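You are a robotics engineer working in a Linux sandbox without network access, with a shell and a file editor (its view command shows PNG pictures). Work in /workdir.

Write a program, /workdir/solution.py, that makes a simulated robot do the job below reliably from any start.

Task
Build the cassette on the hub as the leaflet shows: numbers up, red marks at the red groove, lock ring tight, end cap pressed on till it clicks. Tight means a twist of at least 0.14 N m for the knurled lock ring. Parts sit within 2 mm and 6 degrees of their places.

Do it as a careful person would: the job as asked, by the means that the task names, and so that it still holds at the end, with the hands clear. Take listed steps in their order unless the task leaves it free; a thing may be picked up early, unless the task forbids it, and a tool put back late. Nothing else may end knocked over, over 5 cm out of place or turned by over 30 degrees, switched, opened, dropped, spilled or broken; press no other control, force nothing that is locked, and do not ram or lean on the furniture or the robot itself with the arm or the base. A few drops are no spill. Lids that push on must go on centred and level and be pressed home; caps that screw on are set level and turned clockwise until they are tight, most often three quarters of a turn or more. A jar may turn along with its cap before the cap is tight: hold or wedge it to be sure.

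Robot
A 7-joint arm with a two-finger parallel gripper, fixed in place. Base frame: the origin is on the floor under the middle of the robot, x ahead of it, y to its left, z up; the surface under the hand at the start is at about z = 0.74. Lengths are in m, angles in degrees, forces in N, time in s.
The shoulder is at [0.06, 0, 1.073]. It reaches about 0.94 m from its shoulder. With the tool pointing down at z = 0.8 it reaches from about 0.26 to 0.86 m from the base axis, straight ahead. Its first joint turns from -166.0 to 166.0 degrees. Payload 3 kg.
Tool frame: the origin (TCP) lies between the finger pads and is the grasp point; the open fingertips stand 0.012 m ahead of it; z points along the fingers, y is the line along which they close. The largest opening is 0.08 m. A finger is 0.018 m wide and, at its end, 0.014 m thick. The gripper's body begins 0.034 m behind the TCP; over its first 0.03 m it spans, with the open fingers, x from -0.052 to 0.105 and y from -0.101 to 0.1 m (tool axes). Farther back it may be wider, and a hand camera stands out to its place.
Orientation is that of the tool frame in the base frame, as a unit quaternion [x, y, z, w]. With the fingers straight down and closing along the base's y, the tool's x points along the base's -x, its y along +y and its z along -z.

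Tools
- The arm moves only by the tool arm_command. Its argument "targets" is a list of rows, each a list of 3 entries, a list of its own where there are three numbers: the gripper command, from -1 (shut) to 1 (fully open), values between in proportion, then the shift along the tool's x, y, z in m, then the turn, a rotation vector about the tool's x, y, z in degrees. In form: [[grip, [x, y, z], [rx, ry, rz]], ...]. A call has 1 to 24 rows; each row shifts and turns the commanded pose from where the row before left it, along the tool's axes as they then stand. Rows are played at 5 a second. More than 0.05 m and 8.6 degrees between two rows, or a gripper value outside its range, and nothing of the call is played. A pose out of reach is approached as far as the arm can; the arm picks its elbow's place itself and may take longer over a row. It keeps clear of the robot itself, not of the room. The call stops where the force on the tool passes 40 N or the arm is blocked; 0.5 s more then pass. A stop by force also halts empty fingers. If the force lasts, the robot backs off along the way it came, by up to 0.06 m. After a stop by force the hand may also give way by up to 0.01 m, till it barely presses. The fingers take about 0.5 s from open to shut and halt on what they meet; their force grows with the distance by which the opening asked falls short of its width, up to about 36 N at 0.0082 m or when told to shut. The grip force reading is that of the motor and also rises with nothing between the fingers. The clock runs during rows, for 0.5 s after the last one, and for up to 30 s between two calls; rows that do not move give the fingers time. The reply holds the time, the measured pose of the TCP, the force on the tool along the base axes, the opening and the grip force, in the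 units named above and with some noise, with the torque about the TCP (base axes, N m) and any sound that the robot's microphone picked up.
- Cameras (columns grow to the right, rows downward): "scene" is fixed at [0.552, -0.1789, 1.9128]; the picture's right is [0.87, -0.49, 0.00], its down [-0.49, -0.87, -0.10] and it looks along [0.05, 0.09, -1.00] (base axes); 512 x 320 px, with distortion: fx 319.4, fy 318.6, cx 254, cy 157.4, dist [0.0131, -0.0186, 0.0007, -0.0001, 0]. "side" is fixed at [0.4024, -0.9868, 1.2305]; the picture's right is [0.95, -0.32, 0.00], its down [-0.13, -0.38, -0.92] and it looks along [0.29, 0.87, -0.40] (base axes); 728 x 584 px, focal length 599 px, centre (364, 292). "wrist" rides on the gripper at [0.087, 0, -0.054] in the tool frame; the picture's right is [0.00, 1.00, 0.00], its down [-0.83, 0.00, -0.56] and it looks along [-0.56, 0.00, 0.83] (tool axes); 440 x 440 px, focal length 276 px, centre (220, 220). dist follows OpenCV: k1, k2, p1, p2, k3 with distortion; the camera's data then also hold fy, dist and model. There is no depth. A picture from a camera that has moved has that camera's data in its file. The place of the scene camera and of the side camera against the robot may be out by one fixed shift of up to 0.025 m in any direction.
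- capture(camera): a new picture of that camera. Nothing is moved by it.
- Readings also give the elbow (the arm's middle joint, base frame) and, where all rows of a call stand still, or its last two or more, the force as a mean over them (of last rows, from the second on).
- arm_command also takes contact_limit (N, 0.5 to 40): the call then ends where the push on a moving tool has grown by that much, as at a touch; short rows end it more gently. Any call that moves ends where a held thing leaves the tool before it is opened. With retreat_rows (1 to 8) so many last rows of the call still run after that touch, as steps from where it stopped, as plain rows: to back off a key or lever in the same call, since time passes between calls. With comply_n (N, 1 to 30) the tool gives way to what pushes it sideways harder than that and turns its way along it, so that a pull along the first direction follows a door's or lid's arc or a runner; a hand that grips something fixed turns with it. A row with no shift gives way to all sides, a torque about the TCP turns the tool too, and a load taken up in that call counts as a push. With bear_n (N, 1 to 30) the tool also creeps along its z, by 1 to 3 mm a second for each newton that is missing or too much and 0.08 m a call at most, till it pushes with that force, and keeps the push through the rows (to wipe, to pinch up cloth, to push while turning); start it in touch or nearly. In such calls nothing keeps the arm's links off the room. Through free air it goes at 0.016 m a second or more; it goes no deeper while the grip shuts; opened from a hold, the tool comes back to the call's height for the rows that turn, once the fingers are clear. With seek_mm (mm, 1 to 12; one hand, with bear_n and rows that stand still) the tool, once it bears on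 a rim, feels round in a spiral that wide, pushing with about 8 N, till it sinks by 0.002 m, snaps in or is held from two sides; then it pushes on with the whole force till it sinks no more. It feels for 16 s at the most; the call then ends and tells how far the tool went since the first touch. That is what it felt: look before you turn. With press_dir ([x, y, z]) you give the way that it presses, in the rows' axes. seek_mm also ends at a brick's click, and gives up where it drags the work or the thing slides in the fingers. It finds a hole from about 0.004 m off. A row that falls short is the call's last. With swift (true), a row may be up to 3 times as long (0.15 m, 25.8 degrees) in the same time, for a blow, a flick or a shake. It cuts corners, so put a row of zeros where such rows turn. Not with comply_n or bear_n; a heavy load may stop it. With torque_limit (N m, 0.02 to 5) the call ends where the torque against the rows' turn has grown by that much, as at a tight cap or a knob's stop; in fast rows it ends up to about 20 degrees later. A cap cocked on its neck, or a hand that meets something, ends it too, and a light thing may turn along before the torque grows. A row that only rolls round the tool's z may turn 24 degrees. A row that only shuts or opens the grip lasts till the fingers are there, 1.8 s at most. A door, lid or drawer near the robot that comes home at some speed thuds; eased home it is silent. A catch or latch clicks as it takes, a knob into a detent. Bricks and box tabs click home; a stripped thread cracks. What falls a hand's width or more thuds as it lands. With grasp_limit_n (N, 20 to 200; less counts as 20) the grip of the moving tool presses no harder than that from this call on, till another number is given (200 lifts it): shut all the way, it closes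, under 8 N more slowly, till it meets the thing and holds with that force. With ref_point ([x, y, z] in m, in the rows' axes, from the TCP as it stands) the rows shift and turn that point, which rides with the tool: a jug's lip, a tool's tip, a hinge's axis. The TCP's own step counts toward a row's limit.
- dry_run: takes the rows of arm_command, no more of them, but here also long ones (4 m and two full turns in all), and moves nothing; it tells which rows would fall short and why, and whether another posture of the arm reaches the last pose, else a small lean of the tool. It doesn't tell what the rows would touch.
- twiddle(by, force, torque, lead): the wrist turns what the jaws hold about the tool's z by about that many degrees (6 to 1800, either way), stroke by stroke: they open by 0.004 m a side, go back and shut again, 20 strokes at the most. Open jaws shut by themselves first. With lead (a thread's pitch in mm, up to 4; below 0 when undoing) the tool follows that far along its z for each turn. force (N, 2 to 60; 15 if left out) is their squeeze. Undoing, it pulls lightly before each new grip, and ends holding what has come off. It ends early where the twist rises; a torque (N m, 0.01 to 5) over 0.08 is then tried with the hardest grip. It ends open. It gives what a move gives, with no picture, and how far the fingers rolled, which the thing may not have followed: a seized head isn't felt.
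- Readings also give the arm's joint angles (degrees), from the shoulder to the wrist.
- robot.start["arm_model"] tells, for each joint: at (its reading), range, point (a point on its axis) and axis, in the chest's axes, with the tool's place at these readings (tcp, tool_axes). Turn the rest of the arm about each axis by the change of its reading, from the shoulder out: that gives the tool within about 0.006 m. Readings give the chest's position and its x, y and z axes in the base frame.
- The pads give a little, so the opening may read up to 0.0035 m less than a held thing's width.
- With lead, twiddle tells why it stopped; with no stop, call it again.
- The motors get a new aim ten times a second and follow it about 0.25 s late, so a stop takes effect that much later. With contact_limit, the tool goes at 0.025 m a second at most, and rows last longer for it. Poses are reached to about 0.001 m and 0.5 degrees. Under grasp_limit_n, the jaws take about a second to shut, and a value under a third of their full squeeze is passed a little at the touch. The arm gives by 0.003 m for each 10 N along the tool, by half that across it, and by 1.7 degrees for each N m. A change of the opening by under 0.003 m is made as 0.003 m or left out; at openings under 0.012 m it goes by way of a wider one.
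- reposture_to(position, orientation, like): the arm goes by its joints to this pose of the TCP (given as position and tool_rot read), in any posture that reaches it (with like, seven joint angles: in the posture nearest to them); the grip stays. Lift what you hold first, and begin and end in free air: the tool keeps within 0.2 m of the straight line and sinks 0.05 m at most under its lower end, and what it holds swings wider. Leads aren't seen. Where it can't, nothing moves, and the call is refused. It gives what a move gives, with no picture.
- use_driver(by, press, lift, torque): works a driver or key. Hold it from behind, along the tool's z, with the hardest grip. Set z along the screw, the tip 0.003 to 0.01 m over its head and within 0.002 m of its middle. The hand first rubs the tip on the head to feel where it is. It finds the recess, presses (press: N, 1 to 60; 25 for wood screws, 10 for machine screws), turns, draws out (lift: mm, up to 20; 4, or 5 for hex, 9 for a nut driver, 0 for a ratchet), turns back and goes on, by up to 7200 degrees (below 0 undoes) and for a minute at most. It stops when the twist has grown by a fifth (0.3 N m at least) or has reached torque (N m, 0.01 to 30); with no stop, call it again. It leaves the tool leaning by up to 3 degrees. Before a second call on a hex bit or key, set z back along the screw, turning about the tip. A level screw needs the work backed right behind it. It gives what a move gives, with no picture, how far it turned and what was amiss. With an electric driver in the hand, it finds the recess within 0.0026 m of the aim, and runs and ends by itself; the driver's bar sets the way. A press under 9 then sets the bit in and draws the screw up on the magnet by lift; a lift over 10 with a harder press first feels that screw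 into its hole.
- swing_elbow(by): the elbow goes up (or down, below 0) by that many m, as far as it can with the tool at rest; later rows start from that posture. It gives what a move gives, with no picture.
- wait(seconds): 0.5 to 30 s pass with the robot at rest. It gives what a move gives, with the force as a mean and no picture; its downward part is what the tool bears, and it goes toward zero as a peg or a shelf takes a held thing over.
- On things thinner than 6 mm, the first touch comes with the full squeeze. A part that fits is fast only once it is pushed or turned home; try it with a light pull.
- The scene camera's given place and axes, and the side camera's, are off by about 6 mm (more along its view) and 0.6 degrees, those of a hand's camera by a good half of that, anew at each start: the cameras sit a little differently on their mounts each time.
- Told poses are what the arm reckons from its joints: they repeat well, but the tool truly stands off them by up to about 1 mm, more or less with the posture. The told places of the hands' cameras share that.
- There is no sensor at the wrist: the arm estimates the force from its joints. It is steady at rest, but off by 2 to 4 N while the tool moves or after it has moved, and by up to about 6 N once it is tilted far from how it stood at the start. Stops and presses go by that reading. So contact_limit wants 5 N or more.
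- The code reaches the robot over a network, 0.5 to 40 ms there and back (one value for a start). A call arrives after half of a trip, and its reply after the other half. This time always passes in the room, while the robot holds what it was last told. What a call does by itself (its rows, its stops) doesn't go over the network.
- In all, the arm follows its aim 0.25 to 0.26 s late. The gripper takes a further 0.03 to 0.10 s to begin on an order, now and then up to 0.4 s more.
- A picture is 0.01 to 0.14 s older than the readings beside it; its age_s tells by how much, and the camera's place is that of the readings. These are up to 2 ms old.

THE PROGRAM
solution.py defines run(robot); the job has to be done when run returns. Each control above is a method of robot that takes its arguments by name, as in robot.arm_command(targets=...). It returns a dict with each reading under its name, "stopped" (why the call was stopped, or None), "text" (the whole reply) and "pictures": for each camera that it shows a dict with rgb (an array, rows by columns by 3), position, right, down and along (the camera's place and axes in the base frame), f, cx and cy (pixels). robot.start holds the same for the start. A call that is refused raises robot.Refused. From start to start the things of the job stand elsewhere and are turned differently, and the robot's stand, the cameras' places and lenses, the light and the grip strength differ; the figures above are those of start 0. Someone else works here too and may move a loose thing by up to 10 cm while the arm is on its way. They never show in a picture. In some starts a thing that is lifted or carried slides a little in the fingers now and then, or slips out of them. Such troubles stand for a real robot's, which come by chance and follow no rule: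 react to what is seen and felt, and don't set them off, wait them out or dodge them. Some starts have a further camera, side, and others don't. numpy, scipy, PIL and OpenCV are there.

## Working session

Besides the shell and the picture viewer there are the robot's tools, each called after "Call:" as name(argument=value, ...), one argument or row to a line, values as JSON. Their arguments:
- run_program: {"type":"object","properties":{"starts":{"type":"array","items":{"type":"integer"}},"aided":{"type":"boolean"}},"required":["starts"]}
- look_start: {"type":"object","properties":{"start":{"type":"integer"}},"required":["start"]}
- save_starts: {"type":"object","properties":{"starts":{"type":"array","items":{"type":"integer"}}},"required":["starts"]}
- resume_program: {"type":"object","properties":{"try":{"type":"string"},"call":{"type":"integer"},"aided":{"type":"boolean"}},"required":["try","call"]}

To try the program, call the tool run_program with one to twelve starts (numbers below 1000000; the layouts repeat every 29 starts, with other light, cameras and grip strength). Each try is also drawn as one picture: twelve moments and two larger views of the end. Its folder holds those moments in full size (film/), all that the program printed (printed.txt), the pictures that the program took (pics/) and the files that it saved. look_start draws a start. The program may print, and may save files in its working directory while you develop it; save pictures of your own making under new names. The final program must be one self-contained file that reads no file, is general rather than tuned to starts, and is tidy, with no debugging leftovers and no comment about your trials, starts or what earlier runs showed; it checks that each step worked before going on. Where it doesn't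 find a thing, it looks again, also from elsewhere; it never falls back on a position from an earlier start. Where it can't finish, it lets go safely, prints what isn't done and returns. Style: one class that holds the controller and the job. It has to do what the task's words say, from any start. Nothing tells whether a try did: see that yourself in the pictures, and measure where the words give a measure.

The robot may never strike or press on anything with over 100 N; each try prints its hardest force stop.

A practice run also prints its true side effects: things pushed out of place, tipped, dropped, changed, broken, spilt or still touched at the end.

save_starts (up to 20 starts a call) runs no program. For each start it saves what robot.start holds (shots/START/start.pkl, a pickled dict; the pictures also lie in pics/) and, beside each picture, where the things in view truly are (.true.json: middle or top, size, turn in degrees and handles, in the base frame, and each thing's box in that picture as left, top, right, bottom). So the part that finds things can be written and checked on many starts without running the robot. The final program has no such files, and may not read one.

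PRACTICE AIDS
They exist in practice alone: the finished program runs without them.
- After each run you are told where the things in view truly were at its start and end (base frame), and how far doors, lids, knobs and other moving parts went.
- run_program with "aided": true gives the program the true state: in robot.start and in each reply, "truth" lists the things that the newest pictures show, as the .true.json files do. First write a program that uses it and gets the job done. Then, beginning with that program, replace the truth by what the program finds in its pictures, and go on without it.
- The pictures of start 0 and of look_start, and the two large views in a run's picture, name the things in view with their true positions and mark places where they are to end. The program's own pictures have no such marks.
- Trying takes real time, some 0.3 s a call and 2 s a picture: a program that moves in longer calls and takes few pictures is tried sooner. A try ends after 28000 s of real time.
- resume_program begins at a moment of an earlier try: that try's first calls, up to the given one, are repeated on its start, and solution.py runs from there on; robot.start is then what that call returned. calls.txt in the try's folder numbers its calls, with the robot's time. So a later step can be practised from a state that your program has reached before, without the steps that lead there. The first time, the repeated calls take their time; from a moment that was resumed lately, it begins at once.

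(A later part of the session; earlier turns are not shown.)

View /workdir/tmp/v.png

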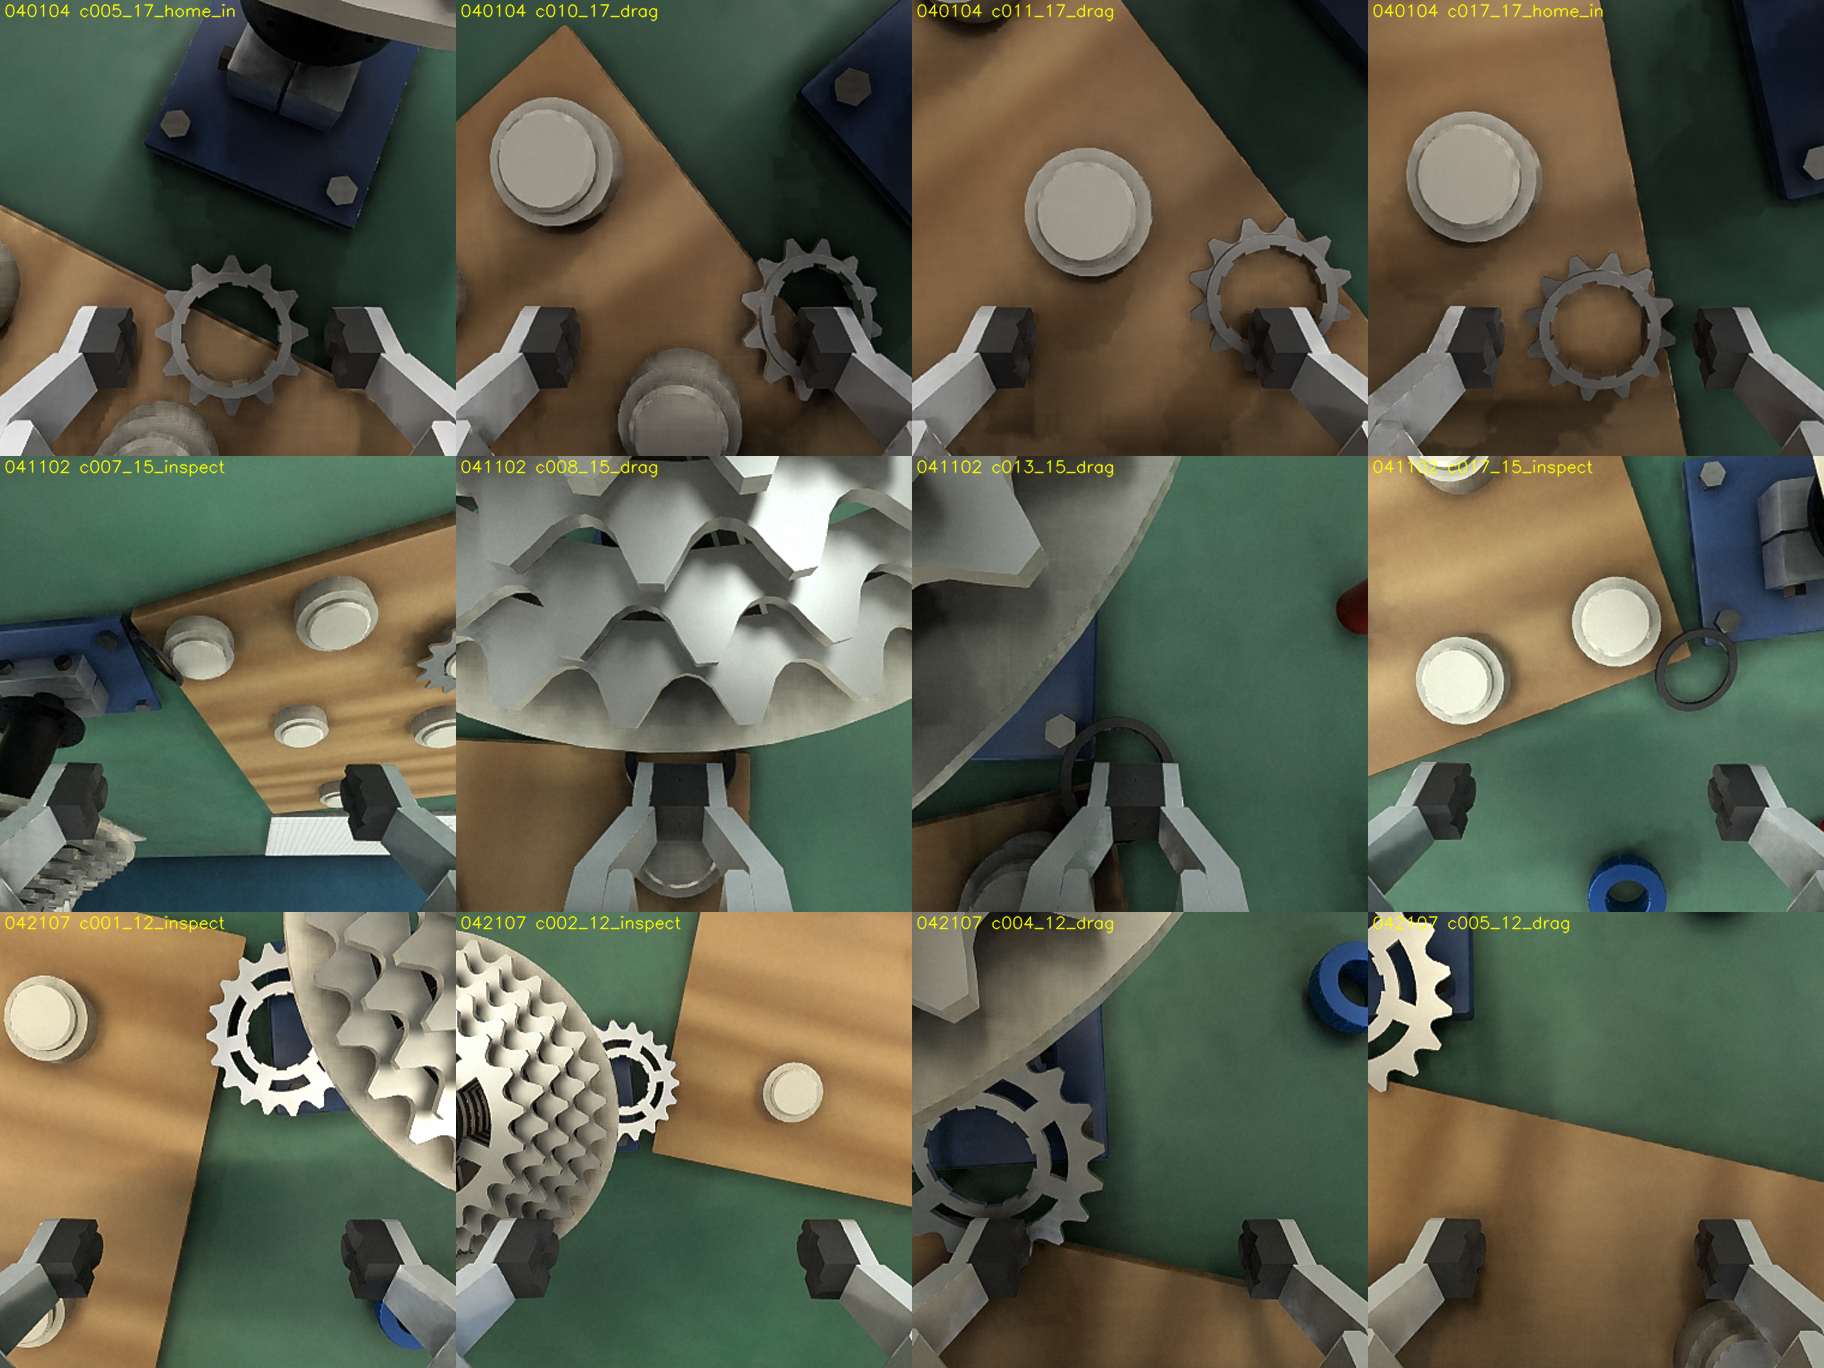

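```bash
cd /workdir; ls; wc -l src/*; cat src/g_job.py
```

```text
an1.py
an2.py
an3.py
an4.py
ba0.py
ba1.py
ba2.py
base.py
base2.py
base3.py
base4.py
cal0.npy
cal0_0.npy
cal0_1.npy
cases.txt
dbg.py
drops.py
ed.py
ev.py
ev1.py
exp1.txt
fing.py
fing2.py
fit0.py
hub0.py
hub1.py
ik1.py
inj.sh
lg.sh
lib.py
m_.py
mk.py
pics
res.py
runs
shots
solution.py
src
src_036
st.py
start0
sv.py
t.py
t1.py
t2.py
t3.py
tmp
tv1.py
tv2.py
tv3.py
tv4.py
util.py
vw.py
   74 src/a_geo.py
  138 src/b_pic.py
  103 src/c_out.py
  111 src/d_parts.py
  177 src/e_find.py
   66 src/f_arm.py
  741 src/g_job.py
   43 src/inject.txt
   18 src/z_dbg.py
 1471 total


# ---------------------------------------------------------------- the controller and the job

TRAVEL = HUB_RIM + 90   # height of the fingers on the way between places

# Rounds of views over the table: azimuth, distance from the shoulder, the hand's yaw against the azimuth, its pitch.
SURVEYS = [[(azimuth, 570, 0, 18) for azimuth in (28, -8, -42)],
           [(azimuth, 640, 180, 30) for azimuth in (-40, -8, 24)],
           [(azimuth, 480, 0, 25) for azimuth in (50, 12, -26, -62)]]


class CassetteBuilder:
    """Drives the arm through the leaflet's steps and checks each of them in the wrist camera."""

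    def __init__(self, robot):
        self.robot = robot
        start, model = robot.start, robot.start['arm_model']
        chest = pose_of(np.transpose(start['chest axes']), 1000 * np.array(start['chest position']))
        self.arm = Record(at=np.array(model['at']), range=np.array(model['range']),
                          axes=[chest[:3, :3] @ axis / norm(axis) for axis in model['axis']],
                          points=apply(chest, 1000 * np.array(model['point'])),
                          tool=chest @ pose_of(np.transpose(model['tool_axes']), 1000 * np.array(model['tcp'])))
        self.steps = leaflet()
        self.done = 0               # steps finished
        self.rounds = 0             # rounds of views taken
        self.mount = CAMERA_MOUNT
        self.hub = self.table_hue = None
        self.sightings, self.pegs = [], []
        self.load = None            # what is in the fingers: the part, its pose in the tool, where it was taken
        self.last_at = None         # where the part of this step was when the hand last had or missed it
        self.clicks = 0
        self.read(start)
        self.aim = self.tool        # the commanded pose, from which rows count
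        self.asked = 80.0           # the commanded opening

    # ------------------------------------------------------------ controller

    def read(self, reply):
        self.reply = reply
        self.tool = pose_of(Rotation.from_quat(reply['tool_rot']).as_matrix(), 1000 * np.array(reply['position']))
        self.opening = 1000 * reply['opening']
        self.clicks += 'snap' in str(reply.get('heard'))
        if reply.get('stopped'): print('    STOP', reply['stopped'][:75], self.tool[:3, 3].round(1), reply['ft_force'])  #D
        if reply.get('heard'): print('    HEARD', reply['heard'])  #D
        if self.load:
            self.last_at = (self.tool @ self.load.pose)[:3, 3]
            if self.opening < self.load.part.squeeze + 2:
                print('    LOST', self.load.part.name, self.last_at.round())  #D
                self.load = None

    def play(self, rows, **limits):
        grip = float(np.clip(self.asked / 40 - 1, -1, 1))
        self.read(self.robot.arm_command(targets=[[grip, *row] for row in rows], **limits))
        if self.reply['stopped']:
            self.aim = self.tool
        return not self.reply['stopped']

    def move(self, *goals, step=40.0, step_angle=8.0, **limits):
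        """Goes straight from goal to goal; tells whether it got there, with what it held."""
        rows, aims, load = [], [self.aim], self.load
        for goal in goals:
            for pose in between(aims[-1], goal, step, step_angle):
                change = inv(aims[-1]) @ pose
                way, swing = change[:3, 3].round(1), turn_vector(change).round(1)
                rows.append([(way / 1000).tolist(), swing.tolist()])
                aims.append(aims[-1] @ shift(*way) @ turn(swing))
        self.aim = aims[-1]
        arrived = all(self.play(rows[i:i + 24], **limits) for i in range(0, len(rows), 24))
        if self.load is not load:
            return False
        return arrived or 'left the tool' in self.reply['stopped'] and self.move(goals[-1], step=step, **limits)

    def rise(self, by, **how):
        return self.move(shift(z=by) @ self.aim, **how)

    def jaws(self, opening):
        self.load = None
        if opening != self.asked:
            self.asked = opening
            self.play([[[0, 0, 0], [0, 0, 0]]] * 3)

    def hop(self, goal, joints):
        try:
            self.read(self.robot.reposture_to(position=(goal[:3, 3] / 1000).tolist(), like=joints.tolist(),
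                                              orientation=Rotation.from_matrix(goal[:3, :3]).as_quat().tolist()))
        except self.robot.Refused as e:
            print('    REFUSED', e, np.round(self.reply['joint angles']), joints.round())  #D
            return False
        self.aim = self.tool if self.reply['stopped'] else goal
        return not self.reply['stopped']

    def travel(self, goal):
        """Goes up to the travelling height and over to the goal, or to above it; tells whether it got there."""
        load, goal = self.load, at_height(goal, max(goal[2, 3], TRAVEL))
        joints = posture(self.arm, goal)[1]
        if joints is None: print('    no posture')  #D
        if joints is None or self.aim[2, 3] < TRAVEL - 5 and not self.move(at_height(self.aim, TRAVEL), step=25):
            return False
        for most in (60, 30, 20):
            start = np.array(self.reply['joint angles'])
            hops = 1 + int(abs(joints - start)[1:6].max() / most)
            for between_joints in np.linspace(start, joints, hops + 1)[1:-1]:
                via = forward(self.arm, between_joints)[0]
                if self.load is load:
                    self.hop(at_height(via, max(via[2, 3], TRAVEL + 50)), between_joints)
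            if self.load is load and self.hop(goal, joints):
                return self.load is load
        return False

    def strain(self, tool):
        return posture(self.arm, tool)[0]

    def azimuth(self, place):
        return heading(place - self.arm.points[0])

    def from_hub(self, place):
        return norm(place[:2] - self.hub[:2, 3])

    def obstacles(self, pegs):
        """The hub with what is on it, the loose parts and these pegs, as upright cylinders."""
        on_hub = HUB_BULK + [(part.radius, top) for part, top in self.steps[:self.done]]
        return np.array([(*self.hub[:2, 3], radius, self.hub[2, 3] + top) for radius, top in on_hub]
                        + [(*seen.pose[:2, 3], seen.part.radius, seen.pose[2, 3]) for seen in self.sightings]
                        + [(*peg, radius, top) for peg in pegs for radius, top in ((21, ON_PEG - 2), (16, ON_PEG))])

    # ------------------------------------------------------------ looking

    def shoot(self):
        return self.robot.capture(camera='wrist')['pictures']['wrist'], self.tool, self.opening

    def look(self):
        return make_picture(*self.shoot(), self.mount)

    def view_of(self, place, distance, yaw, pitch):
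        """The tool pose that has the place in the middle of the picture."""
        return shift(*place) @ pose_of((hand(yaw, pitch) @ self.mount)[:3, :3]) @ shift(z=-distance) @ inv(self.mount)

    def look_at(self, place, distance, side=None):
        """A picture of a place from above it, or from a little to one side; as near as the arm can get."""
        self.jaws(80)
        aside = np.eye(4) if side is None else shift(*apply(turn(Z, side), (0.32 * distance, 0, 0)))
        outward = self.azimuth(place)
        for farther in (1, 1.4, 2):
            for yaw, pitch in ((outward, 25), (outward, 10), (outward + 180, 30), (outward, -15)):
                tool = aside @ self.view_of(place, distance * farther, yaw, pitch)
                bulk = apply(tool, np.vstack([HAND_BODY, fingers(80)]))
                if ((self.hub is None or clearance(bulk, self.obstacles(self.pegs)) > 8)
                        and self.strain(tool) < 3 and self.travel(tool) and self.move(tool)):
                    return self.look()
        return self.look()

    def tour(self):
        """Shots of the table from the next round of viewpoints."""
        self.jaws(80)
        shots = []
        for azimuth, out, yaw, pitch in SURVEYS[self.rounds % len(SURVEYS)]:
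            place = self.arm.points[0] * [1, 1, 0] + apply(turn(Z, azimuth), (out, 0, ON_PEG))
            if self.travel(self.view_of(place, 420, azimuth + yaw, pitch)):
                shots.append(self.shoot())
        self.rounds += 1
        return shots

    def take_stock(self, pictures):
        """Notes where the parts that are still wanted lie as they were laid out."""
        wanted = {part.name: part for part, _ in self.steps[self.done:]}.values()
        found = [seen for picture in pictures for part in wanted
                 for seen in find(picture, part, middle_of(picture, part.lies_at), 360)]
        self.sightings = sort_out([seen for seen in found if self.from_hub(seen.pose[:3, 3]) > 40])
        self.pegs += [seen.pose[:2, 3] for seen in self.sightings if seen.part.lies_at >= ON_PEG
                      and all(norm(seen.pose[:2, 3] - peg) > 40 for peg in self.pegs)]
        print('  stock', [(s.part.name[:3], *s.pose[:2, 3].round().astype(int).tolist(), round(float(s.score), 2)) for s in self.sightings])  #D

    def get_bearings(self):
        """Calibrates the camera on the fingers, then finds the hub and the parts."""
        shots = []
        for _ in SURVEYS:
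            shots += self.tour()
            narrow = []
            for opening in (45, 12):
                self.jaws(opening)
                narrow.append(self.shoot())
            self.mount, score = calibrate([make_picture(*shot) for shot in shots[-3:] + narrow])
            print('cal', (inv(CAMERA_MOUNT) @ self.mount)[:3, 3].round(2), turn_vector(inv(CAMERA_MOUNT) @ self.mount).round(2), round(score, 2))  #D
            pictures = [make_picture(*shot, self.mount) for shot in shots]
            hubs = sort_out([seen for each in pictures for seen in find(each, HUB, middle_of(each, HUB_RIM), 240)])
            if score > 0.6 and any(self.measure_hub(seen.pose) for seen in hubs[:2]):
                self.table_hue = np.median([hue_of(picture.tones[:300]) for picture in pictures], (0, 1, 2))
                return self.take_stock(pictures)
        raise RuntimeError('the hub was not found')

    def measure_hub(self, hub):
        """Sets the hub's pose from views all round it and one that faces its groove; tells whether it is the hub."""
        def view(side):
            picture = self.look_at(hub[:3, 3], 140, side)
            return picture, hub_in(picture, hub, reach=6)

        views = [view(side) for side in (70, 180, 290)]
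        groove, _ = max((groove_angle(*each) for each in views), key=lambda found: found[1])
        views.append(view(groove))
        hub = level(np.mean([pose[:3, 3] for _, pose in views], 0))
        outlines = [(picture, hub_outline(picture, hub)) for picture, _ in views]
        hub = fit(outlines, hub, (3, 3, 3, 0.01, 0.01, 0.01), (2, 1.5, 1))
        groove, red = groove_angle(views[-1][0], hub_in(views[-1][0], hub))
        print('hub', hub[:3, 3].round(2), 'groove %.1f red %.2f' % (groove % 360, red), [round(float(agreement(*view, hub)), 2) for view in outlines])  #D
        if red > 0.1 and np.mean([agreement(*each, hub) for each in outlines]) > 0.5:
            self.hub = level(hub[:3, 3], groove)
        return self.hub is not None

    def inspect(self, part, places):
        """A close look from two sides: the part as it lies near one of these places over each other, or None."""
        middle = np.mean(places, 0)
        sides = self.azimuth(middle) + np.array([115, -115])
        if 20 < self.from_hub(middle) < 150:
            sides = heading(middle - self.hub[:3, 3]) + np.array([50, -50])
        pictures = [self.look_at(middle, 160, side) for side in sides]
        pose = max((settle(pictures, part, place) for place in places), key=lambda each: match(pictures, part, each))
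        score, coloured = match(pictures, part, pose), any(has_colour(each, part, pose) for each in pictures)
        print('    INSPECT', middle.round(), '->', pose[:3, 3].round(1), 'lean %.0f sc %.2f' % (lean(pose), score), coloured)  #D
        if score < part.least or not coloured or self.is_noted(pictures[0], pose):
            return None
        if lean(pose) < 2:
            pose = level(pose[:3, 3], heading(pose[:3, 0]))
        upturned = part.teeth and not any(shows_mark(picture, part, pose) for picture in pictures)
        if part.teeth: print('    mark', [round(float(max(mark_redness(p, pose @ turn(Z, 360 * t / part.teeth)) for t in range(part.teeth))), 2) for p in pictures], 'UPTURNED' * upturned)  #D
        return Record(part=part, pose=pose, score=score, picture=pictures[0], upturned=upturned)

    def is_noted(self, picture, pose):
        """Whether what shows at this pose is one of the parts that still wait for their turn."""
        return any(norm(on_plane(picture, project(picture, pose[:3, 3]), seen.pose[2, 3]) - seen.pose[:3, 3]) < 4
                   for seen in self.sightings)

    def pick_out(self, part, picture, place):
        """Follows up the likeliest signs of a fallen part in a picture from above a place."""
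        lying = [level((*place[:2], z + part.thickness)) for z in (TABLE, BOARD, ON_PEG - 2)]
        rough = hunches(picture, part, lying, 340, 30)
        rough += hunches(picture, part, tilted(part, (*place[:2], BOARD + 8)), 60, 4)
        if self.done and self.from_hub(place) < 200:
            on_stack = self.hub @ shift(z=self.steps[self.done - 1][1] + part.thickness + 2)
            rough += hunches(picture, part, [on_stack], 80, 4)
        rough = sort_out([Record(part=part, pose=pose, score=match([picture], part, pose)) for pose in rough
                          if has_colour(picture, part, pose) and not self.is_noted(picture, pose)], 8)
        print('    hunches', [(*s.pose[:3, 3].round().astype(int).tolist(), round(float(s.score), 2)) for s in rough[:5]])  #D
        for hunch in rough[:2]:
            seen = hunch.score > part.least - 0.15 and self.inspect(part, [hunch.pose[:3, 3]])
            if seen:
                return Record(**{**vars(seen), 'picture': picture})
        return None

    def search(self, part, place):
        """Looks for a part that fell or was moved: on the hub if it was near there, and round the place."""
        if self.from_hub(place) < 45 and place[2] > HUB_RIM - 50:
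            heights = np.arange(max(part.thickness, 3), self.steps[self.done][1] - 3, -15)
            seen = self.inspect(part, [self.hub[:3, 3] + Z * z for z in heights] or [place])
< truncated lines 319-527 >
...s(*way)))  #D
        if self.travel(way[0]) and self.move(*way, step=20):
            self.jaws(min(seen.part.opening + 10, 80))
            self.move(shift(z=50) @ self.aim @ shift(z=-40), step=15)
            self.move(at_height(way[1], TRAVEL))
        elif self.load:
            self.set_aside(spot)

    def way_out(self, seen):
        """A short level shift that takes a part away from the hub and past other things, into the open."""
        middle, disc = seen.pose[:3, 3], circle(seen.part.radius + 4, 0, 24)[:, :3]
        obstacles = self.obstacles([peg for peg in self.pegs if norm(peg - middle[:2]) > 20])
        obstacles = obstacles[(obstacles[:, 3] > middle[2] - 8) & (obstacles[:, 3] < HUB_RIM - 60)]

        def crowding(way):
            points = np.vstack([middle + way * share + disc for share in (0.3, 0.6, 1)])
            hits = (norm(points[:, None, :2] - obstacles[:, :2], axis=2) < obstacles[:, 2]).any(1)
            steps = ~bare(seen.picture, points * [1, 1, 0] + Z * TABLE, self.table_hue)
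            reach = norm((middle + way - self.arm.points[0])[:2])
            return (3 * hits.mean() + steps.mean() * (1 if middle[2] < BOARD else 0.2)
                    - min(self.from_hub(middle + way), 170) / 100 + max(0, abs(reach - 530) - 170) / 100)

        return min((apply(turn(Z, angle), (70, 0, 0)) for angle in range(0, 360, 10)), key=crowding)

    def drag(self, seen):
        """Sets one fingertip in the bore of a part that cannot be gripped, or else on its rim, and draws it out."""
        part, pose, way = seen.part, seen.pose, self.way_out(seen)
        own = [peg for peg in self.pegs if norm(peg - pose[:2, 3]) > 20]
        ground = np.vstack([self.obstacles(own), [(*peg, 50, BOARD) for peg in self.pegs] + [(0, 0, np.inf, TABLE)]])
        rim = apply(pose, circle(part.radius - (6 if part.teeth else 2))[:, :3])
        points = [(0, pose[:3, 3] + way / 10 - Z * part.thickness), (1, max(rim, key=self.from_hub))]
        options = []
        for (drawback, point), (opening, side), yaw, pitch in product(
                points, ((0, 0), (70, 1), (70, -1)), range(0, 360, 15), (15, 30, 43)):
            tip = LOW_CORNER + Y * side * (opening / 2 + 9)
            tool = shift(*point) @ hand(yaw, pitch) @ turn(X, 6 * side) @ shift(*-tip)
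            room = min(clearance(apply(each, HAND_BODY), ground) for each in (tool, shift(*way) @ tool))
            tips = [apply(shift(*way * share + Z * 5) @ tool, fingers(opening)) for share in (0, 0.3, 0.6)]
            if room > 3 and clearance(np.vstack(tips), self.obstacles(own)) > 0:
                options.append((drawback + abs(side) / 2 + 2 * max(0, 1 - room / 20) ** 2, opening, tool))
        options = sorted(options, key=lambda option: option[0])[:40]
        costs = [cost + self.strain(tool) + self.strain(at_height(tool, TRAVEL)) for cost, _, tool in options]
        print('    DRAG', pose[:3, 3].round(), way.round(), len(options), 'cost %.1f' % min(costs, default=np.inf))  #D
        if min(costs, default=np.inf) == np.inf:
            return
        _, opening, tool = options[np.argmin(costs)]
        print('      tool', tool[:3, 3].round(), 'yaw %.0f pitch %.0f' % (heading(-tool[:3, 0]), lean(tool @ turn(X, 180))), opening)  #D
        self.jaws(opening)
        if self.travel(tool) and self.move(shift(z=14) @ tool, step=20, contact_limit=15):
            self.move(shift(z=-6) @ tool, step=1.5, contact_limit=6)
            self.look()  #D
            pressing = shift(z=-1) @ self.aim
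            self.move(pressing, shift(*way) @ pressing, step=4, contact_limit=16)
            print('      dragged', (self.tool - pressing)[:3, 3].round(1), (pressing - tool)[2, 3].round(1), self.reply['ft_force'])  #D
            self.look()  #D
        self.rise(20, step=10)

    def look_again(self, part):
        """Has the lock ring or end cap looked for afresh, as they stand loose on the table."""
        seen = self.noted(part)
        self.last_at = None if seen is None else seen.pose[:3, 3]

    def make_room(self, part):
        """Moves the lock ring or end cap away from the hub, where the stack would keep the hand from it."""
        self.look_again(part)
        misses = []
        for _ in range(6):
            seen = self.locate(part)
            if self.from_hub(seen.pose[:3, 3]) > 140:
                self.sightings.append(seen)
                break
            spot = self.free_spot(seen)
            if self.take(seen, misses):
                self.set_aside(spot)
        self.last_at = None

    # ------------------------------------------------------------ the stack

    def best_turn(self):
        """How to turn the held part on the hub: its mark to the groove, or else as suits the arm."""
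        part = self.load.part
        turns = [turn(Z, angle) for angle in range(0, 360, 360 if part.teeth else 60 if part is GUARD else 30)]
        return min(turns, key=lambda each: self.strain(self.hub @ each @ inv(self.load.pose)))

    def thread_on(self):
        """Brings the held part down over the splines until they guide it; tells whether it is on them."""
        load, hub, twist, bias = self.load, self.hub, self.best_turn(), np.zeros(2)
        part = load.part
        side = heading(-(twist @ inv(load.pose))[:3, 0] if part.pinched else (twist @ inv(load.pose))[:3, 1])
        extra = max(part.thickness - 1.8, 0) if part.teeth else 0

        def tool(height, off=0.0, tilt=0.0):
            entry = turn(Z, side) @ shift(off, 0, height) @ turn(Y, tilt) @ turn(Z, -side)
            return shift(*bias) @ hub @ entry @ twist @ inv(load.pose)

        def sight():
            nonlocal hub
            picture = self.look()
            if not self.in_hand(picture):
                return False
            hub = hub_in(picture, hub, picture.tool @ load.pose)
            r = inv(hub) @ picture.tool @ load.pose @ inv(twist)  #D
            print('    sight', r[:3, 3].round(1), turn_vector(r).round(1), 'hub', (hub - self.hub)[:2, 3].round(1), 'q %.2f' % agreement(picture, hub_outline(picture, hub, picture.tool @ load.pose), hub), 'e', (self.tool - self.aim)[:3, 3].round(1), 'F', self.reply['ft_force'])  #D
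            return True

        if not (self.travel(tool(0)) and self.move(tool(part.thickness + 24), step=20) and sight()):
            return False
        for attempt in range(6):
            self.move(tool(extra + 6), step=5, contact_limit=12)
            if not sight():
                return False
            if part is GUARD:
                return self.move(tool(-33), step=5) and sight() and self.move(tool(-39), step=1)
            # The low side of the tilted bore dips outside the rim and is drawn against it; then the part is levelled.
            dip = extra - 0.4 - 0.3 * min(attempt, 2)
            self.move(tool(extra + 5, 1.2, 5.5), tool(dip + 2.2, 1.2, 5.5), tool(dip + 2, -0.9, 5.5),
                      tool(dip - 0.5, -0.7), tool(release_height(part), -0.2), step=1, step_angle=1.5)
            if not sight():
                return False
            off = (self.tool @ load.pose - hub)[:3, 3]
            if off[2] + 0.29 * lean(self.tool @ load.pose) < release_height(part) + 1.7:
                return True
            print('    BLOCKED', apply(turn(Z, -side) @ inv(level((0, 0, 0), heading(hub[:3, 0]))), off).round(1))  #D
            bias = np.clip(bias - 0.6 * off[:2], -1, 1)
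        return False

    def is_seated(self, part, top, guided=True):
        """Whether the part shows on its seat; one that was not guided there has to show so from two sides."""
        if self.from_hub(self.last_at) > 45:
            return False
        if guided and shows_seated(self.look(), part, self.hub, top):
            return True
        pictures = [self.look_at(self.hub[:3, 3], 140, self.azimuth(self.hub[:3, 3]) + side) for side in (110, 180, 250)]
        return sum(shows_seated(picture, part, self.hub, top) for picture in pictures) >= (1 if guided else 2)

    def is_jammed(self, seen):
        """Whether a sprocket has gone on the splines askew."""
        off = inv(self.hub) @ seen.pose
        return seen.part.teeth and norm(off[:2, 3]) < 2 and off[2, 3] < -0.5 and abs(heading(off[:3, 0])) < 4

    def push_level(self, seen):
        """Presses lightly on the high side of a sprocket on the splines, so that it slides down."""
        part, high = seen.part, heading(-seen.pose[:3, 2])
        grip = leaning_grip(high - heading(seen.pose[:3, 0]), part.radius - 8, 0)
        self.jaws(0)
        print('    PUSH', seen.pose[:3, 3].round(1), lean(seen.pose))  #D
        if self.travel(seen.pose @ grip) and self.move(shift(z=8) @ seen.pose @ grip, step=20):
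            self.move(level(seen.pose[:3, 3] - Z, heading(seen.pose[:3, 0])) @ grip, step=1.5, contact_limit=10)
        self.move(at_height(self.aim, self.hub[2, 3] + 30), step=10)

    def stack(self, part, top):
        """Puts the guard, the shim, a spacer or a sprocket on the hub."""
        misses = []
        for _ in range(12):
            seen, guided = self.locate(part), False
            if seen.upturned:
                self.turn_over(seen, misses)
                continue
            if self.is_jammed(seen):
                self.push_level(seen)
            elif not self.take(seen, misses):
                continue
            elif guided := self.thread_on():
                self.jaws(part.opening)
                self.move(at_height(self.aim, self.hub[2, 3] + 30), step=10)
            else:
                print('    NOTON op %.1f' % self.opening)  #D
                self.put_back(part)
            if self.is_seated(part, top, guided):
                return
        raise RuntimeError(f'the {part.name} did not go on')

    # ------------------------------------------------------------ lock ring and end cap

    def over_axle(self):
        """Holds the lock ring or end cap upright over the axle; gives the pose that it has there at the rim's height."""
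        load, axis = self.load, level(self.hub[:3, 3], self.azimuth(self.hub[:3, 3]) + 45)
        hover = shift(z=load.part.thickness + 38)
        if norm((axis @ inv(load.pose) - self.aim)[:2, 3]) > 10 and not self.travel(axis @ inv(load.pose)):
            return None
        picture = self.move(hover @ axis @ inv(load.pose), step=20) and self.look()
        if not (picture and self.in_hand(picture)):
            return None
        if load.part is LOCK_RING:
            axis = hub_in(picture, axis)
        else:
            top = shift(z=self.steps[self.done - 1][1])
            ring = best_pose(picture, LOCK_RING.outline, around(axis @ top, 1.8, 0.3))
            axis = fit([(picture, LOCK_RING.outline)], ring, (2, 2, 0.05, 0.01, 0.01, 0.01), (1.5, 1)) @ inv(top)
        print('    axis', (axis - self.hub)[:2, 3].round(1))  #D
        return axis if self.move(hover @ axis @ inv(load.pose), step=3, step_angle=3) else None

    def tighten(self, axis, top):
        """Turns the lock ring clockwise until the twist has twice risen to well over what is asked."""
        tight = 0
        for turns in range(14):
            self.move(shift(z=max(top + 0.5, LOCK_RING.thickness - 1 - turns)) @ axis @ LOCK_RING.grips[0][1], step=2)
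            self.read(self.robot.twiddle(by=360, lead=1.0, torque=0.25, force=20))
            self.aim, self.asked = self.tool, self.opening
            print('    tw', (self.tool - axis @ LOCK_RING.grips[0][1])[:3, 3].round(1), self.reply.get('fingers rolled'))  #D
            tight = tight + 1 if 'torque asked' in (self.reply['stopped'] or '') else 0
            if tight == 2:
                break
        self.jaws(60)
        self.rise(35, step=15)
        return tight == 2

    def screw_on(self, part, top):
        """Sets the lock ring level on its thread and turns it until it is tight."""
        self.look_again(part)
        misses = []
        for _ in range(6):
            if not self.take(self.locate(part), misses):
                continue
            axis = self.over_axle()
            if axis is None or not self.move(shift(z=part.thickness + 4) @ axis @ inv(self.load.pose), step=5):
                self.put_back(part)
                continue
            self.move(shift(z=part.thickness) @ axis @ inv(self.load.pose), step=1)
            print('    ring at', (self.last_at - axis[:3, 3]).round(1), self.reply['ft_force'])  #D
            self.jaws(part.opening)
            if self.tighten(axis, top) and self.is_seated(part, top):
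                return
        raise RuntimeError('the lock ring is not tight')

    def push_home(self, axis, top):
        """Presses the held end cap down the axle; tells whether it clicked."""
        load, clicks = self.load, self.clicks
        self.move(shift(z=top + 15) @ axis @ inv(load.pose), step=5)
        for height in np.arange(top + 13, top - 10, -1.5):
            clicked = self.clicks > clicks
            if not (self.load and self.move(shift(z=height) @ axis @ inv(load.pose), step=1)):
                break
            if clicked or self.reply['ft_force'][2] > 32:
                break
        print('    cap', (self.tool @ load.pose - axis)[:3, 3].round(1), round(height, 1), self.reply['ft_force'], self.clicks > clicks)  #D
        self.move(self.tool)
        return self.clicks > clicks

    def press_on(self, part, top):
        """Presses the end cap on the axle until it clicks."""
        self.look_again(part)
        misses = []
        for _ in range(6):
            if not (self.load or self.take(self.locate(part), misses)):
                continue
            axis = self.over_axle()
            if axis is None:
                self.put_back(part)
            elif self.push_home(axis, top):
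                self.jaws(part.opening + 10)
                self.rise(30, step=15)
                if self.is_seated(part, top):
                    return
        raise RuntimeError('the end cap did not click on')

    # ------------------------------------------------------------ the whole job

    def build(self):
        try:
            self.get_bearings()
            for part in (LOCK_RING, END_CAP):
                self.make_room(part)
            for part, top in self.steps:
                print('*', part.name, self.reply['clock'])  #D
                action = self.screw_on if part is LOCK_RING else self.press_on if part is END_CAP else self.stack
                action(part, top)
                self.done, self.last_at = self.done + 1, None
        except (RuntimeError, self.robot.Refused) as trouble:
            print(f'Stopped: {trouble}. Not done:', ', '.join(part.name for part, _ in self.steps[self.done:]))
            if self.load:
                self.put_back(self.load.part)
        else:
            print('The cassette is built: lock ring tight, end cap clicked on.')
        self.move(at_height(self.aim, max(self.aim[2, 3], TRAVEL + 40)))


def run(robot):
    CassetteBuilder(robot).build()
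```

```bash
cd /workdir; sed -n 236,455p src/g_job.py
```

```text
        rough = hunches(picture, part, lying, 340, 30)
        rough += hunches(picture, part, tilted(part, (*place[:2], BOARD + 8)), 60, 4)
        if self.done and self.from_hub(place) < 200:
            on_stack = self.hub @ shift(z=self.steps[self.done - 1][1] + part.thickness + 2)
            rough += hunches(picture, part, [on_stack], 80, 4)
        rough = sort_out([Record(part=part, pose=pose, score=match([picture], part, pose)) for pose in rough
                          if has_colour(picture, part, pose) and not self.is_noted(picture, pose)], 8)
        print('    hunches', [(*s.pose[:3, 3].round().astype(int).tolist(), round(float(s.score), 2)) for s in rough[:5]])  #D
        for hunch in rough[:2]:
            seen = hunch.score > part.least - 0.15 and self.inspect(part, [hunch.pose[:3, 3]])
            if seen:
                return Record(**{**vars(seen), 'picture': picture})
        return None

    def search(self, part, place):
        """Looks for a part that fell or was moved: on the hub if it was near there, and round the place."""
        if self.from_hub(place) < 45 and place[2] > HUB_RIM - 50:
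            heights = np.arange(max(part.thickness, 3), self.steps[self.done][1] - 3, -15)
            seen = self.inspect(part, [self.hub[:3, 3] + Z * z for z in heights] or [place])
            if seen:
                return seen
        for side in (None, 110, 250):
            seen = self.pick_out(part, self.look_at(np.r_[place[:2], BOARD], 350, side), place)
            if seen:
                return seen
        return None

    def noted(self, part):
        """Takes the best sighting of the part off the list."""
        index = next((index for index, seen in enumerate(self.sightings) if seen.part is part), None)
        return None if index is None else self.sightings.pop(index)

    def locate(self, part):
        """The part: where it was last, or where it was noted, or wherever more rounds over the table show it."""
        seen = self.last_at is not None and self.search(part, self.last_at) or self.noted(part)
        for _ in SURVEYS:
            if not seen:
                pictures = [make_picture(*shot, self.mount) for shot in self.tour()]
                self.take_stock(pictures)
                seen = self.noted(part)
                for picture in pictures:
                    seen = seen or self.pick_out(part, picture, middle_of(picture, BOARD)[:3, 3])
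        if not seen:
            raise RuntimeError(f'the {part.name} was not found')
        self.last_at = seen.pose[:3, 3]
        return seen

    # ------------------------------------------------------------ taking things

    def headroom(self, part):
        """How far under the part's top face the fingers may reach, so as to stay over the stack when they let go."""
        if part.thickness > 5:
            return np.inf
        tops = [top for each, top in self.steps[:self.done] if each.teeth]
        return release_height(part) - max(tops, default=-np.inf)

    def choose_grip(self, seen, misses):
        """The firmest grip that leaves the hand room and the arm at ease, and is least like those that missed."""
        part, pose = seen.part, seen.pose
        on_top = lean(pose) < 3 and abs(pose[2, 3] - part.lies_at) < 3
        others = [peg for peg in self.pegs if norm(peg - pose[:2, 3]) > 6 or not on_top]
        on_peg = len(others) < len(self.pegs)
        underside = apply(pose, circle(part.radius - 2, -part.thickness)[:, :3])[:, 2].min()
        obstacles = self.obstacles(others)
        ground = np.vstack([obstacles, [(*peg, 60, BOARD) for peg in self.pegs] + [(0, 0, np.inf, TABLE)]])
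        options = []
        for drawback, grip in part.grips:
            if not (5 if on_peg and part.round else 0) < depth_of(grip) < self.headroom(part):
                continue
            tool = pose @ grip
            tips = apply(tool, fingers(part.opening, part.width)) + Z * 1.5
            room, finger_room = clearance(apply(tool, HAND_BODY), ground), clearance(tips, obstacles)
            cost = drawback + 2 * max(0, 1 - room / 25) ** 2 + 2 * max(0, 1 - finger_room / 3)
            cost += abs(lean(grip @ turn(X, 180)) - 50) / 15 if seen.upturned else lean(tool @ turn(X, 180)) / 100
            cost += sum(2 * (norm(turn_vector(inv(tool) @ miss)) < 25) for miss in misses)
            if underside < TABLE + 4:
                prints = box((-12, 12), (part.width / 2 + 9, part.opening / 2 + 20), (12, 12))
                prints = apply(tool, np.vstack([prints, prints * [1, -1, 1]])) * [1, 1, 0] + Z * (TABLE + 5)
                cost += (2 if part.pinched else 8) * (1 - bare(seen.picture, prints, self.table_hue).mean())
            if room > 3 and finger_room > 0 and tips[:, 2].min() > (BOARD if on_peg else underside):
                options.append((cost, grip))
        best, least = None, np.inf
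        for cost, grip in sorted(options, key=lambda option: option[0]):
            on_hub = [self.hub @ grip] * (2 if part.teeth and not seen.upturned else 0)
            for each in [pose @ grip, at_height(pose @ grip, TRAVEL)] + on_hub:
                cost += self.strain(each) / 2 if cost < least - 0.01 else np.inf
            if cost < least:
                best, least = grip, cost
        if best is None: print('  NOGRIP', part.name, len(options))  #D
        if best is not None: print('  grip %s cost %.2f depth %.1f room %.0f %.1f yaw %.0f pitch %.0f' % (part.name, least, depth_of(best), clearance(apply(pose @ best, HAND_BODY), ground), clearance(apply(pose @ best, fingers(part.opening, part.width)) + Z * 1.5, obstacles), heading(-(seen.pose @ best)[:3, 0]), lean(best @ turn(X, 180))))  #D
        return best

    def home_in(self, seen, grip):
        """Brings the open fingers down to just over the part; gives its exact pose, or None if it is not there."""
        part, pose = seen.part, seen.pose
        if not (self.travel(pose @ grip) and self.move(shift(z=30) @ pose @ grip, step=30)):
            return None
        picture = self.look()
        found = find(picture, part, pose, 15)
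        if not found:
            print('    not at hover')  #D
            return None
        off = heading((inv(pose) @ found[0].pose)[:3, 0])
        if part.teeth and not seen.upturned and (abs(off) > 12 or not shows_mark(picture, part, found[0].pose)):
            print('    mark differs')  #D
            return None
        tilt = 2 if lean(pose) > 1 else 0.01
        pose = found[0].pose @ turn(Z, -off if part.round or seen.upturned else -60 * round(off / 60))
        pose = refine([picture], part, pose, (2, 2, 2, tilt, tilt, 2))
        self.move(shift(z=depth_of(grip) + 5) @ pose @ grip, step=15)
        picture = self.look()
        first = pose  #D
        pose = refine([picture], part, pose, (2, 2, 1, tilt, tilt, 2))
        print('    hover', pose[:3, 3].round(1), 'd', (pose - seen.pose)[:3, 3].round(1), (pose - first)[:3, 3].round(1), 'lean %.1f sc %.2f %.2f' % (lean(pose), found[0].score, match([picture], part, pose)))  #D
        return pose if match([picture], part, pose) > part.least else None

    def land(self, goal, slack):
        """Lowers the open fingers to the goal, again and with a corrected aim until they stand within the slack."""
        aim, over = goal, self.aim[2, 3] - goal[2, 3]
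        for attempt in range(7):
            self.move(aim, step=2, contact_limit=9)
            off = apply(self.tool, LOW_CORNER) - apply(goal, LOW_CORNER)
            print('    down', apply(turn(Z, -heading(-goal[:3, 0])), off).round(1), 'F', self.reply['ft_force'])  #D
            if norm(off[:2]) < slack * (1 + attempt / 8) and (off[2] < 1.8 or attempt) or attempt == 6:
                return
            aim = shift(*-0.6 * off[:2]) @ aim
            self.move(shift(z=over - 2) @ aim, step=4)

    def take(self, seen, misses):
        """Grips the part and lifts it; tells whether it is in the fingers."""
        part, grip = seen.part, self.choose_grip(seen, misses)
        if grip is None or len(misses) > 2 and seen.pose[2, 3] < part.lies_at - 4:
            misses.clear()
            self.drag(seen)
            return False
        self.jaws(part.opening)
        pose = self.home_in(seen, grip)
        if pose is None:
            return False
        self.land(pose @ grip, part.slack)
        if part.slide:
            self.move(shift(*apply(turn(Z, heading(-self.aim[:3, 0])), part.slide)) @ self.aim, step=0.5)
        if part.round:
            pose = pose @ turn(Z, heading(grip[:3, 1]) - 90)
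        origin, expected = self.tool, inv(self.tool) @ pose
        self.jaws(part.squeeze)
        print('    op %.1f' % self.opening, self.reply['finger_force'])  #D
        if abs(self.opening - part.width) < 2.5:
            self.load = Record(part=part, pose=expected, origin=pose)
            if (self.rise(8, step=2) and self.rise(25, step=15) and self.in_hand(self.look())
                    and lean(inv(expected) @ self.load.pose) < 18):
                return True
        print('    take failed op %.1f' % self.opening)  #D
        misses.append(origin)
        self.put_back(part)
        return False

    def set_down(self, goal):
        """Lowers what is held to the goal, or until it touches, and lets go."""
        part = self.load.part
        if (norm((goal - self.aim)[:2, 3]) < 5 or self.travel(goal)) and self.move(shift(z=12) @ goal, step=25):
            self.move(goal, step=2, contact_limit=6)
        self.jaws(part.opening)

    def put_back(self, part):
        """Returns a part that is still in the fingers to where it was taken from."""
        if self.load:
            print('    PUTBACK')  #D
            self.set_down(shift(z=0.5) @ self.load.origin @ inv(self.load.pose))
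        self.jaws(part.opening)
        self.rise(25, step=10)

    def in_hand(self, picture):
        """Finds the held part in a picture, wherever it has slid; tells whether it shows."""
        if not self.load:
            return False
        part, pose, pivot = self.load.part, picture.tool @ self.load.pose, picture.tool @ shift(*LOW_CORNER)
        play, most = ((3, 1, 3, 0.5, 4, 1), 24) if part.round else ((3, 3, 3, 4, 4, 3), 36)
        slides = [pivot @ shift(x, 0, z) @ turn(Y, swing) @ inv(pivot) @ pose
                  for x in range(-9, 10) for z in range(-6, 9, 2) for swing in range(-most, most + 1, 2)]
        poses = [refine([picture], part, pose, play, (5, 4, 3, 2, 1.5)),
                 refine([picture], part, best_pose(picture, edges_of(part, pose, picture), slides), play)]
        scores = [match([picture], part, each) for each in poses]
        p = poses[int(scores[1] > scores[0] + 0.04)]  #D
        print('    held', (inv(pose) @ p)[:3, 3].round(1), turn_vector(inv(pose) @ p).round(1), 'sc', np.round(scores, 2), 'op %.1f' % self.opening)  #D
        self.load.pose = inv(picture.tool) @ poses[int(scores[1] > scores[0] + 0.04)]
        return max(scores) > 0.3

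    # ------------------------------------------------------------ making room

    def free_spot(self, seen):
        """A place on bare table with room all round it, where the hand can work past the finished stack."""
        front = self.arm.points[0] * [1, 1, 0] + apply(turn(Z, self.azimuth(self.hub[:3, 3])), (400, 0, TABLE))
        spots = around(level(front), 300, 10)[:, :3, 3]
        away = norm((spots - seen.pose[:3, 3])[:, :2], axis=1)
        free = bare(self.look_at(front, 450), spots, self.table_hue) | (away < seen.part.radius + 5)
        room = 10 * cv2.distanceTransform(np.pad(free.reshape(61, 61), 1).astype(np.uint8), cv2.DIST_L2, 5)[1:-1, 1:-1]
        merit = np.minimum(room.ravel(), seen.part.radius + (90 if seen.upturned else 50)) - away / 30
        usable = [self.from_hub(spot) > 160 and 310 < norm(spot[:2] - self.arm.points[0, :2]) < 700 for spot in spots]
        best = np.argmax(np.where(usable, merit, -np.inf))
        print('    spot', spots[best].round(), 'room', room.ravel()[best].round())  #D
        return spots[best]

    def lowest(self, tool):
        """The tool pose at the least height at which the hand and what it holds are clear of the table."""
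        held = apply(self.load.pose, circle(self.load.part.radius, -self.load.part.thickness)[:, :3])
        gaps = [apply(tool, points)[:, 2].min() - TABLE - gap
                for points, gap in ((HAND_BODY, 6), (fingers(self.opening), 0), (held, 0))]
        return shift(z=-min(gaps)) @ tool

    def awkwardness(self, *tools):
        rooms = [clearance(apply(tool, HAND_BODY), self.obstacles(self.pegs)) for tool in tools]
        return sum(self.strain(tool) + max(0, 20 - room) / 5 for tool, room in zip(tools, rooms))

    def set_aside(self, spot):
        """Stands what is held level on a spot of the table, turned as suits the hand and the arm."""
        goals = [self.lowest(level(spot, yaw) @ inv(self.load.pose)) for yaw in range(0, 360, 20)]
        self.set_down(min(goals, key=lambda goal: self.awkwardness(goal, at_height(goal, TRAVEL))))

    def turn_over(self, seen, misses):
```

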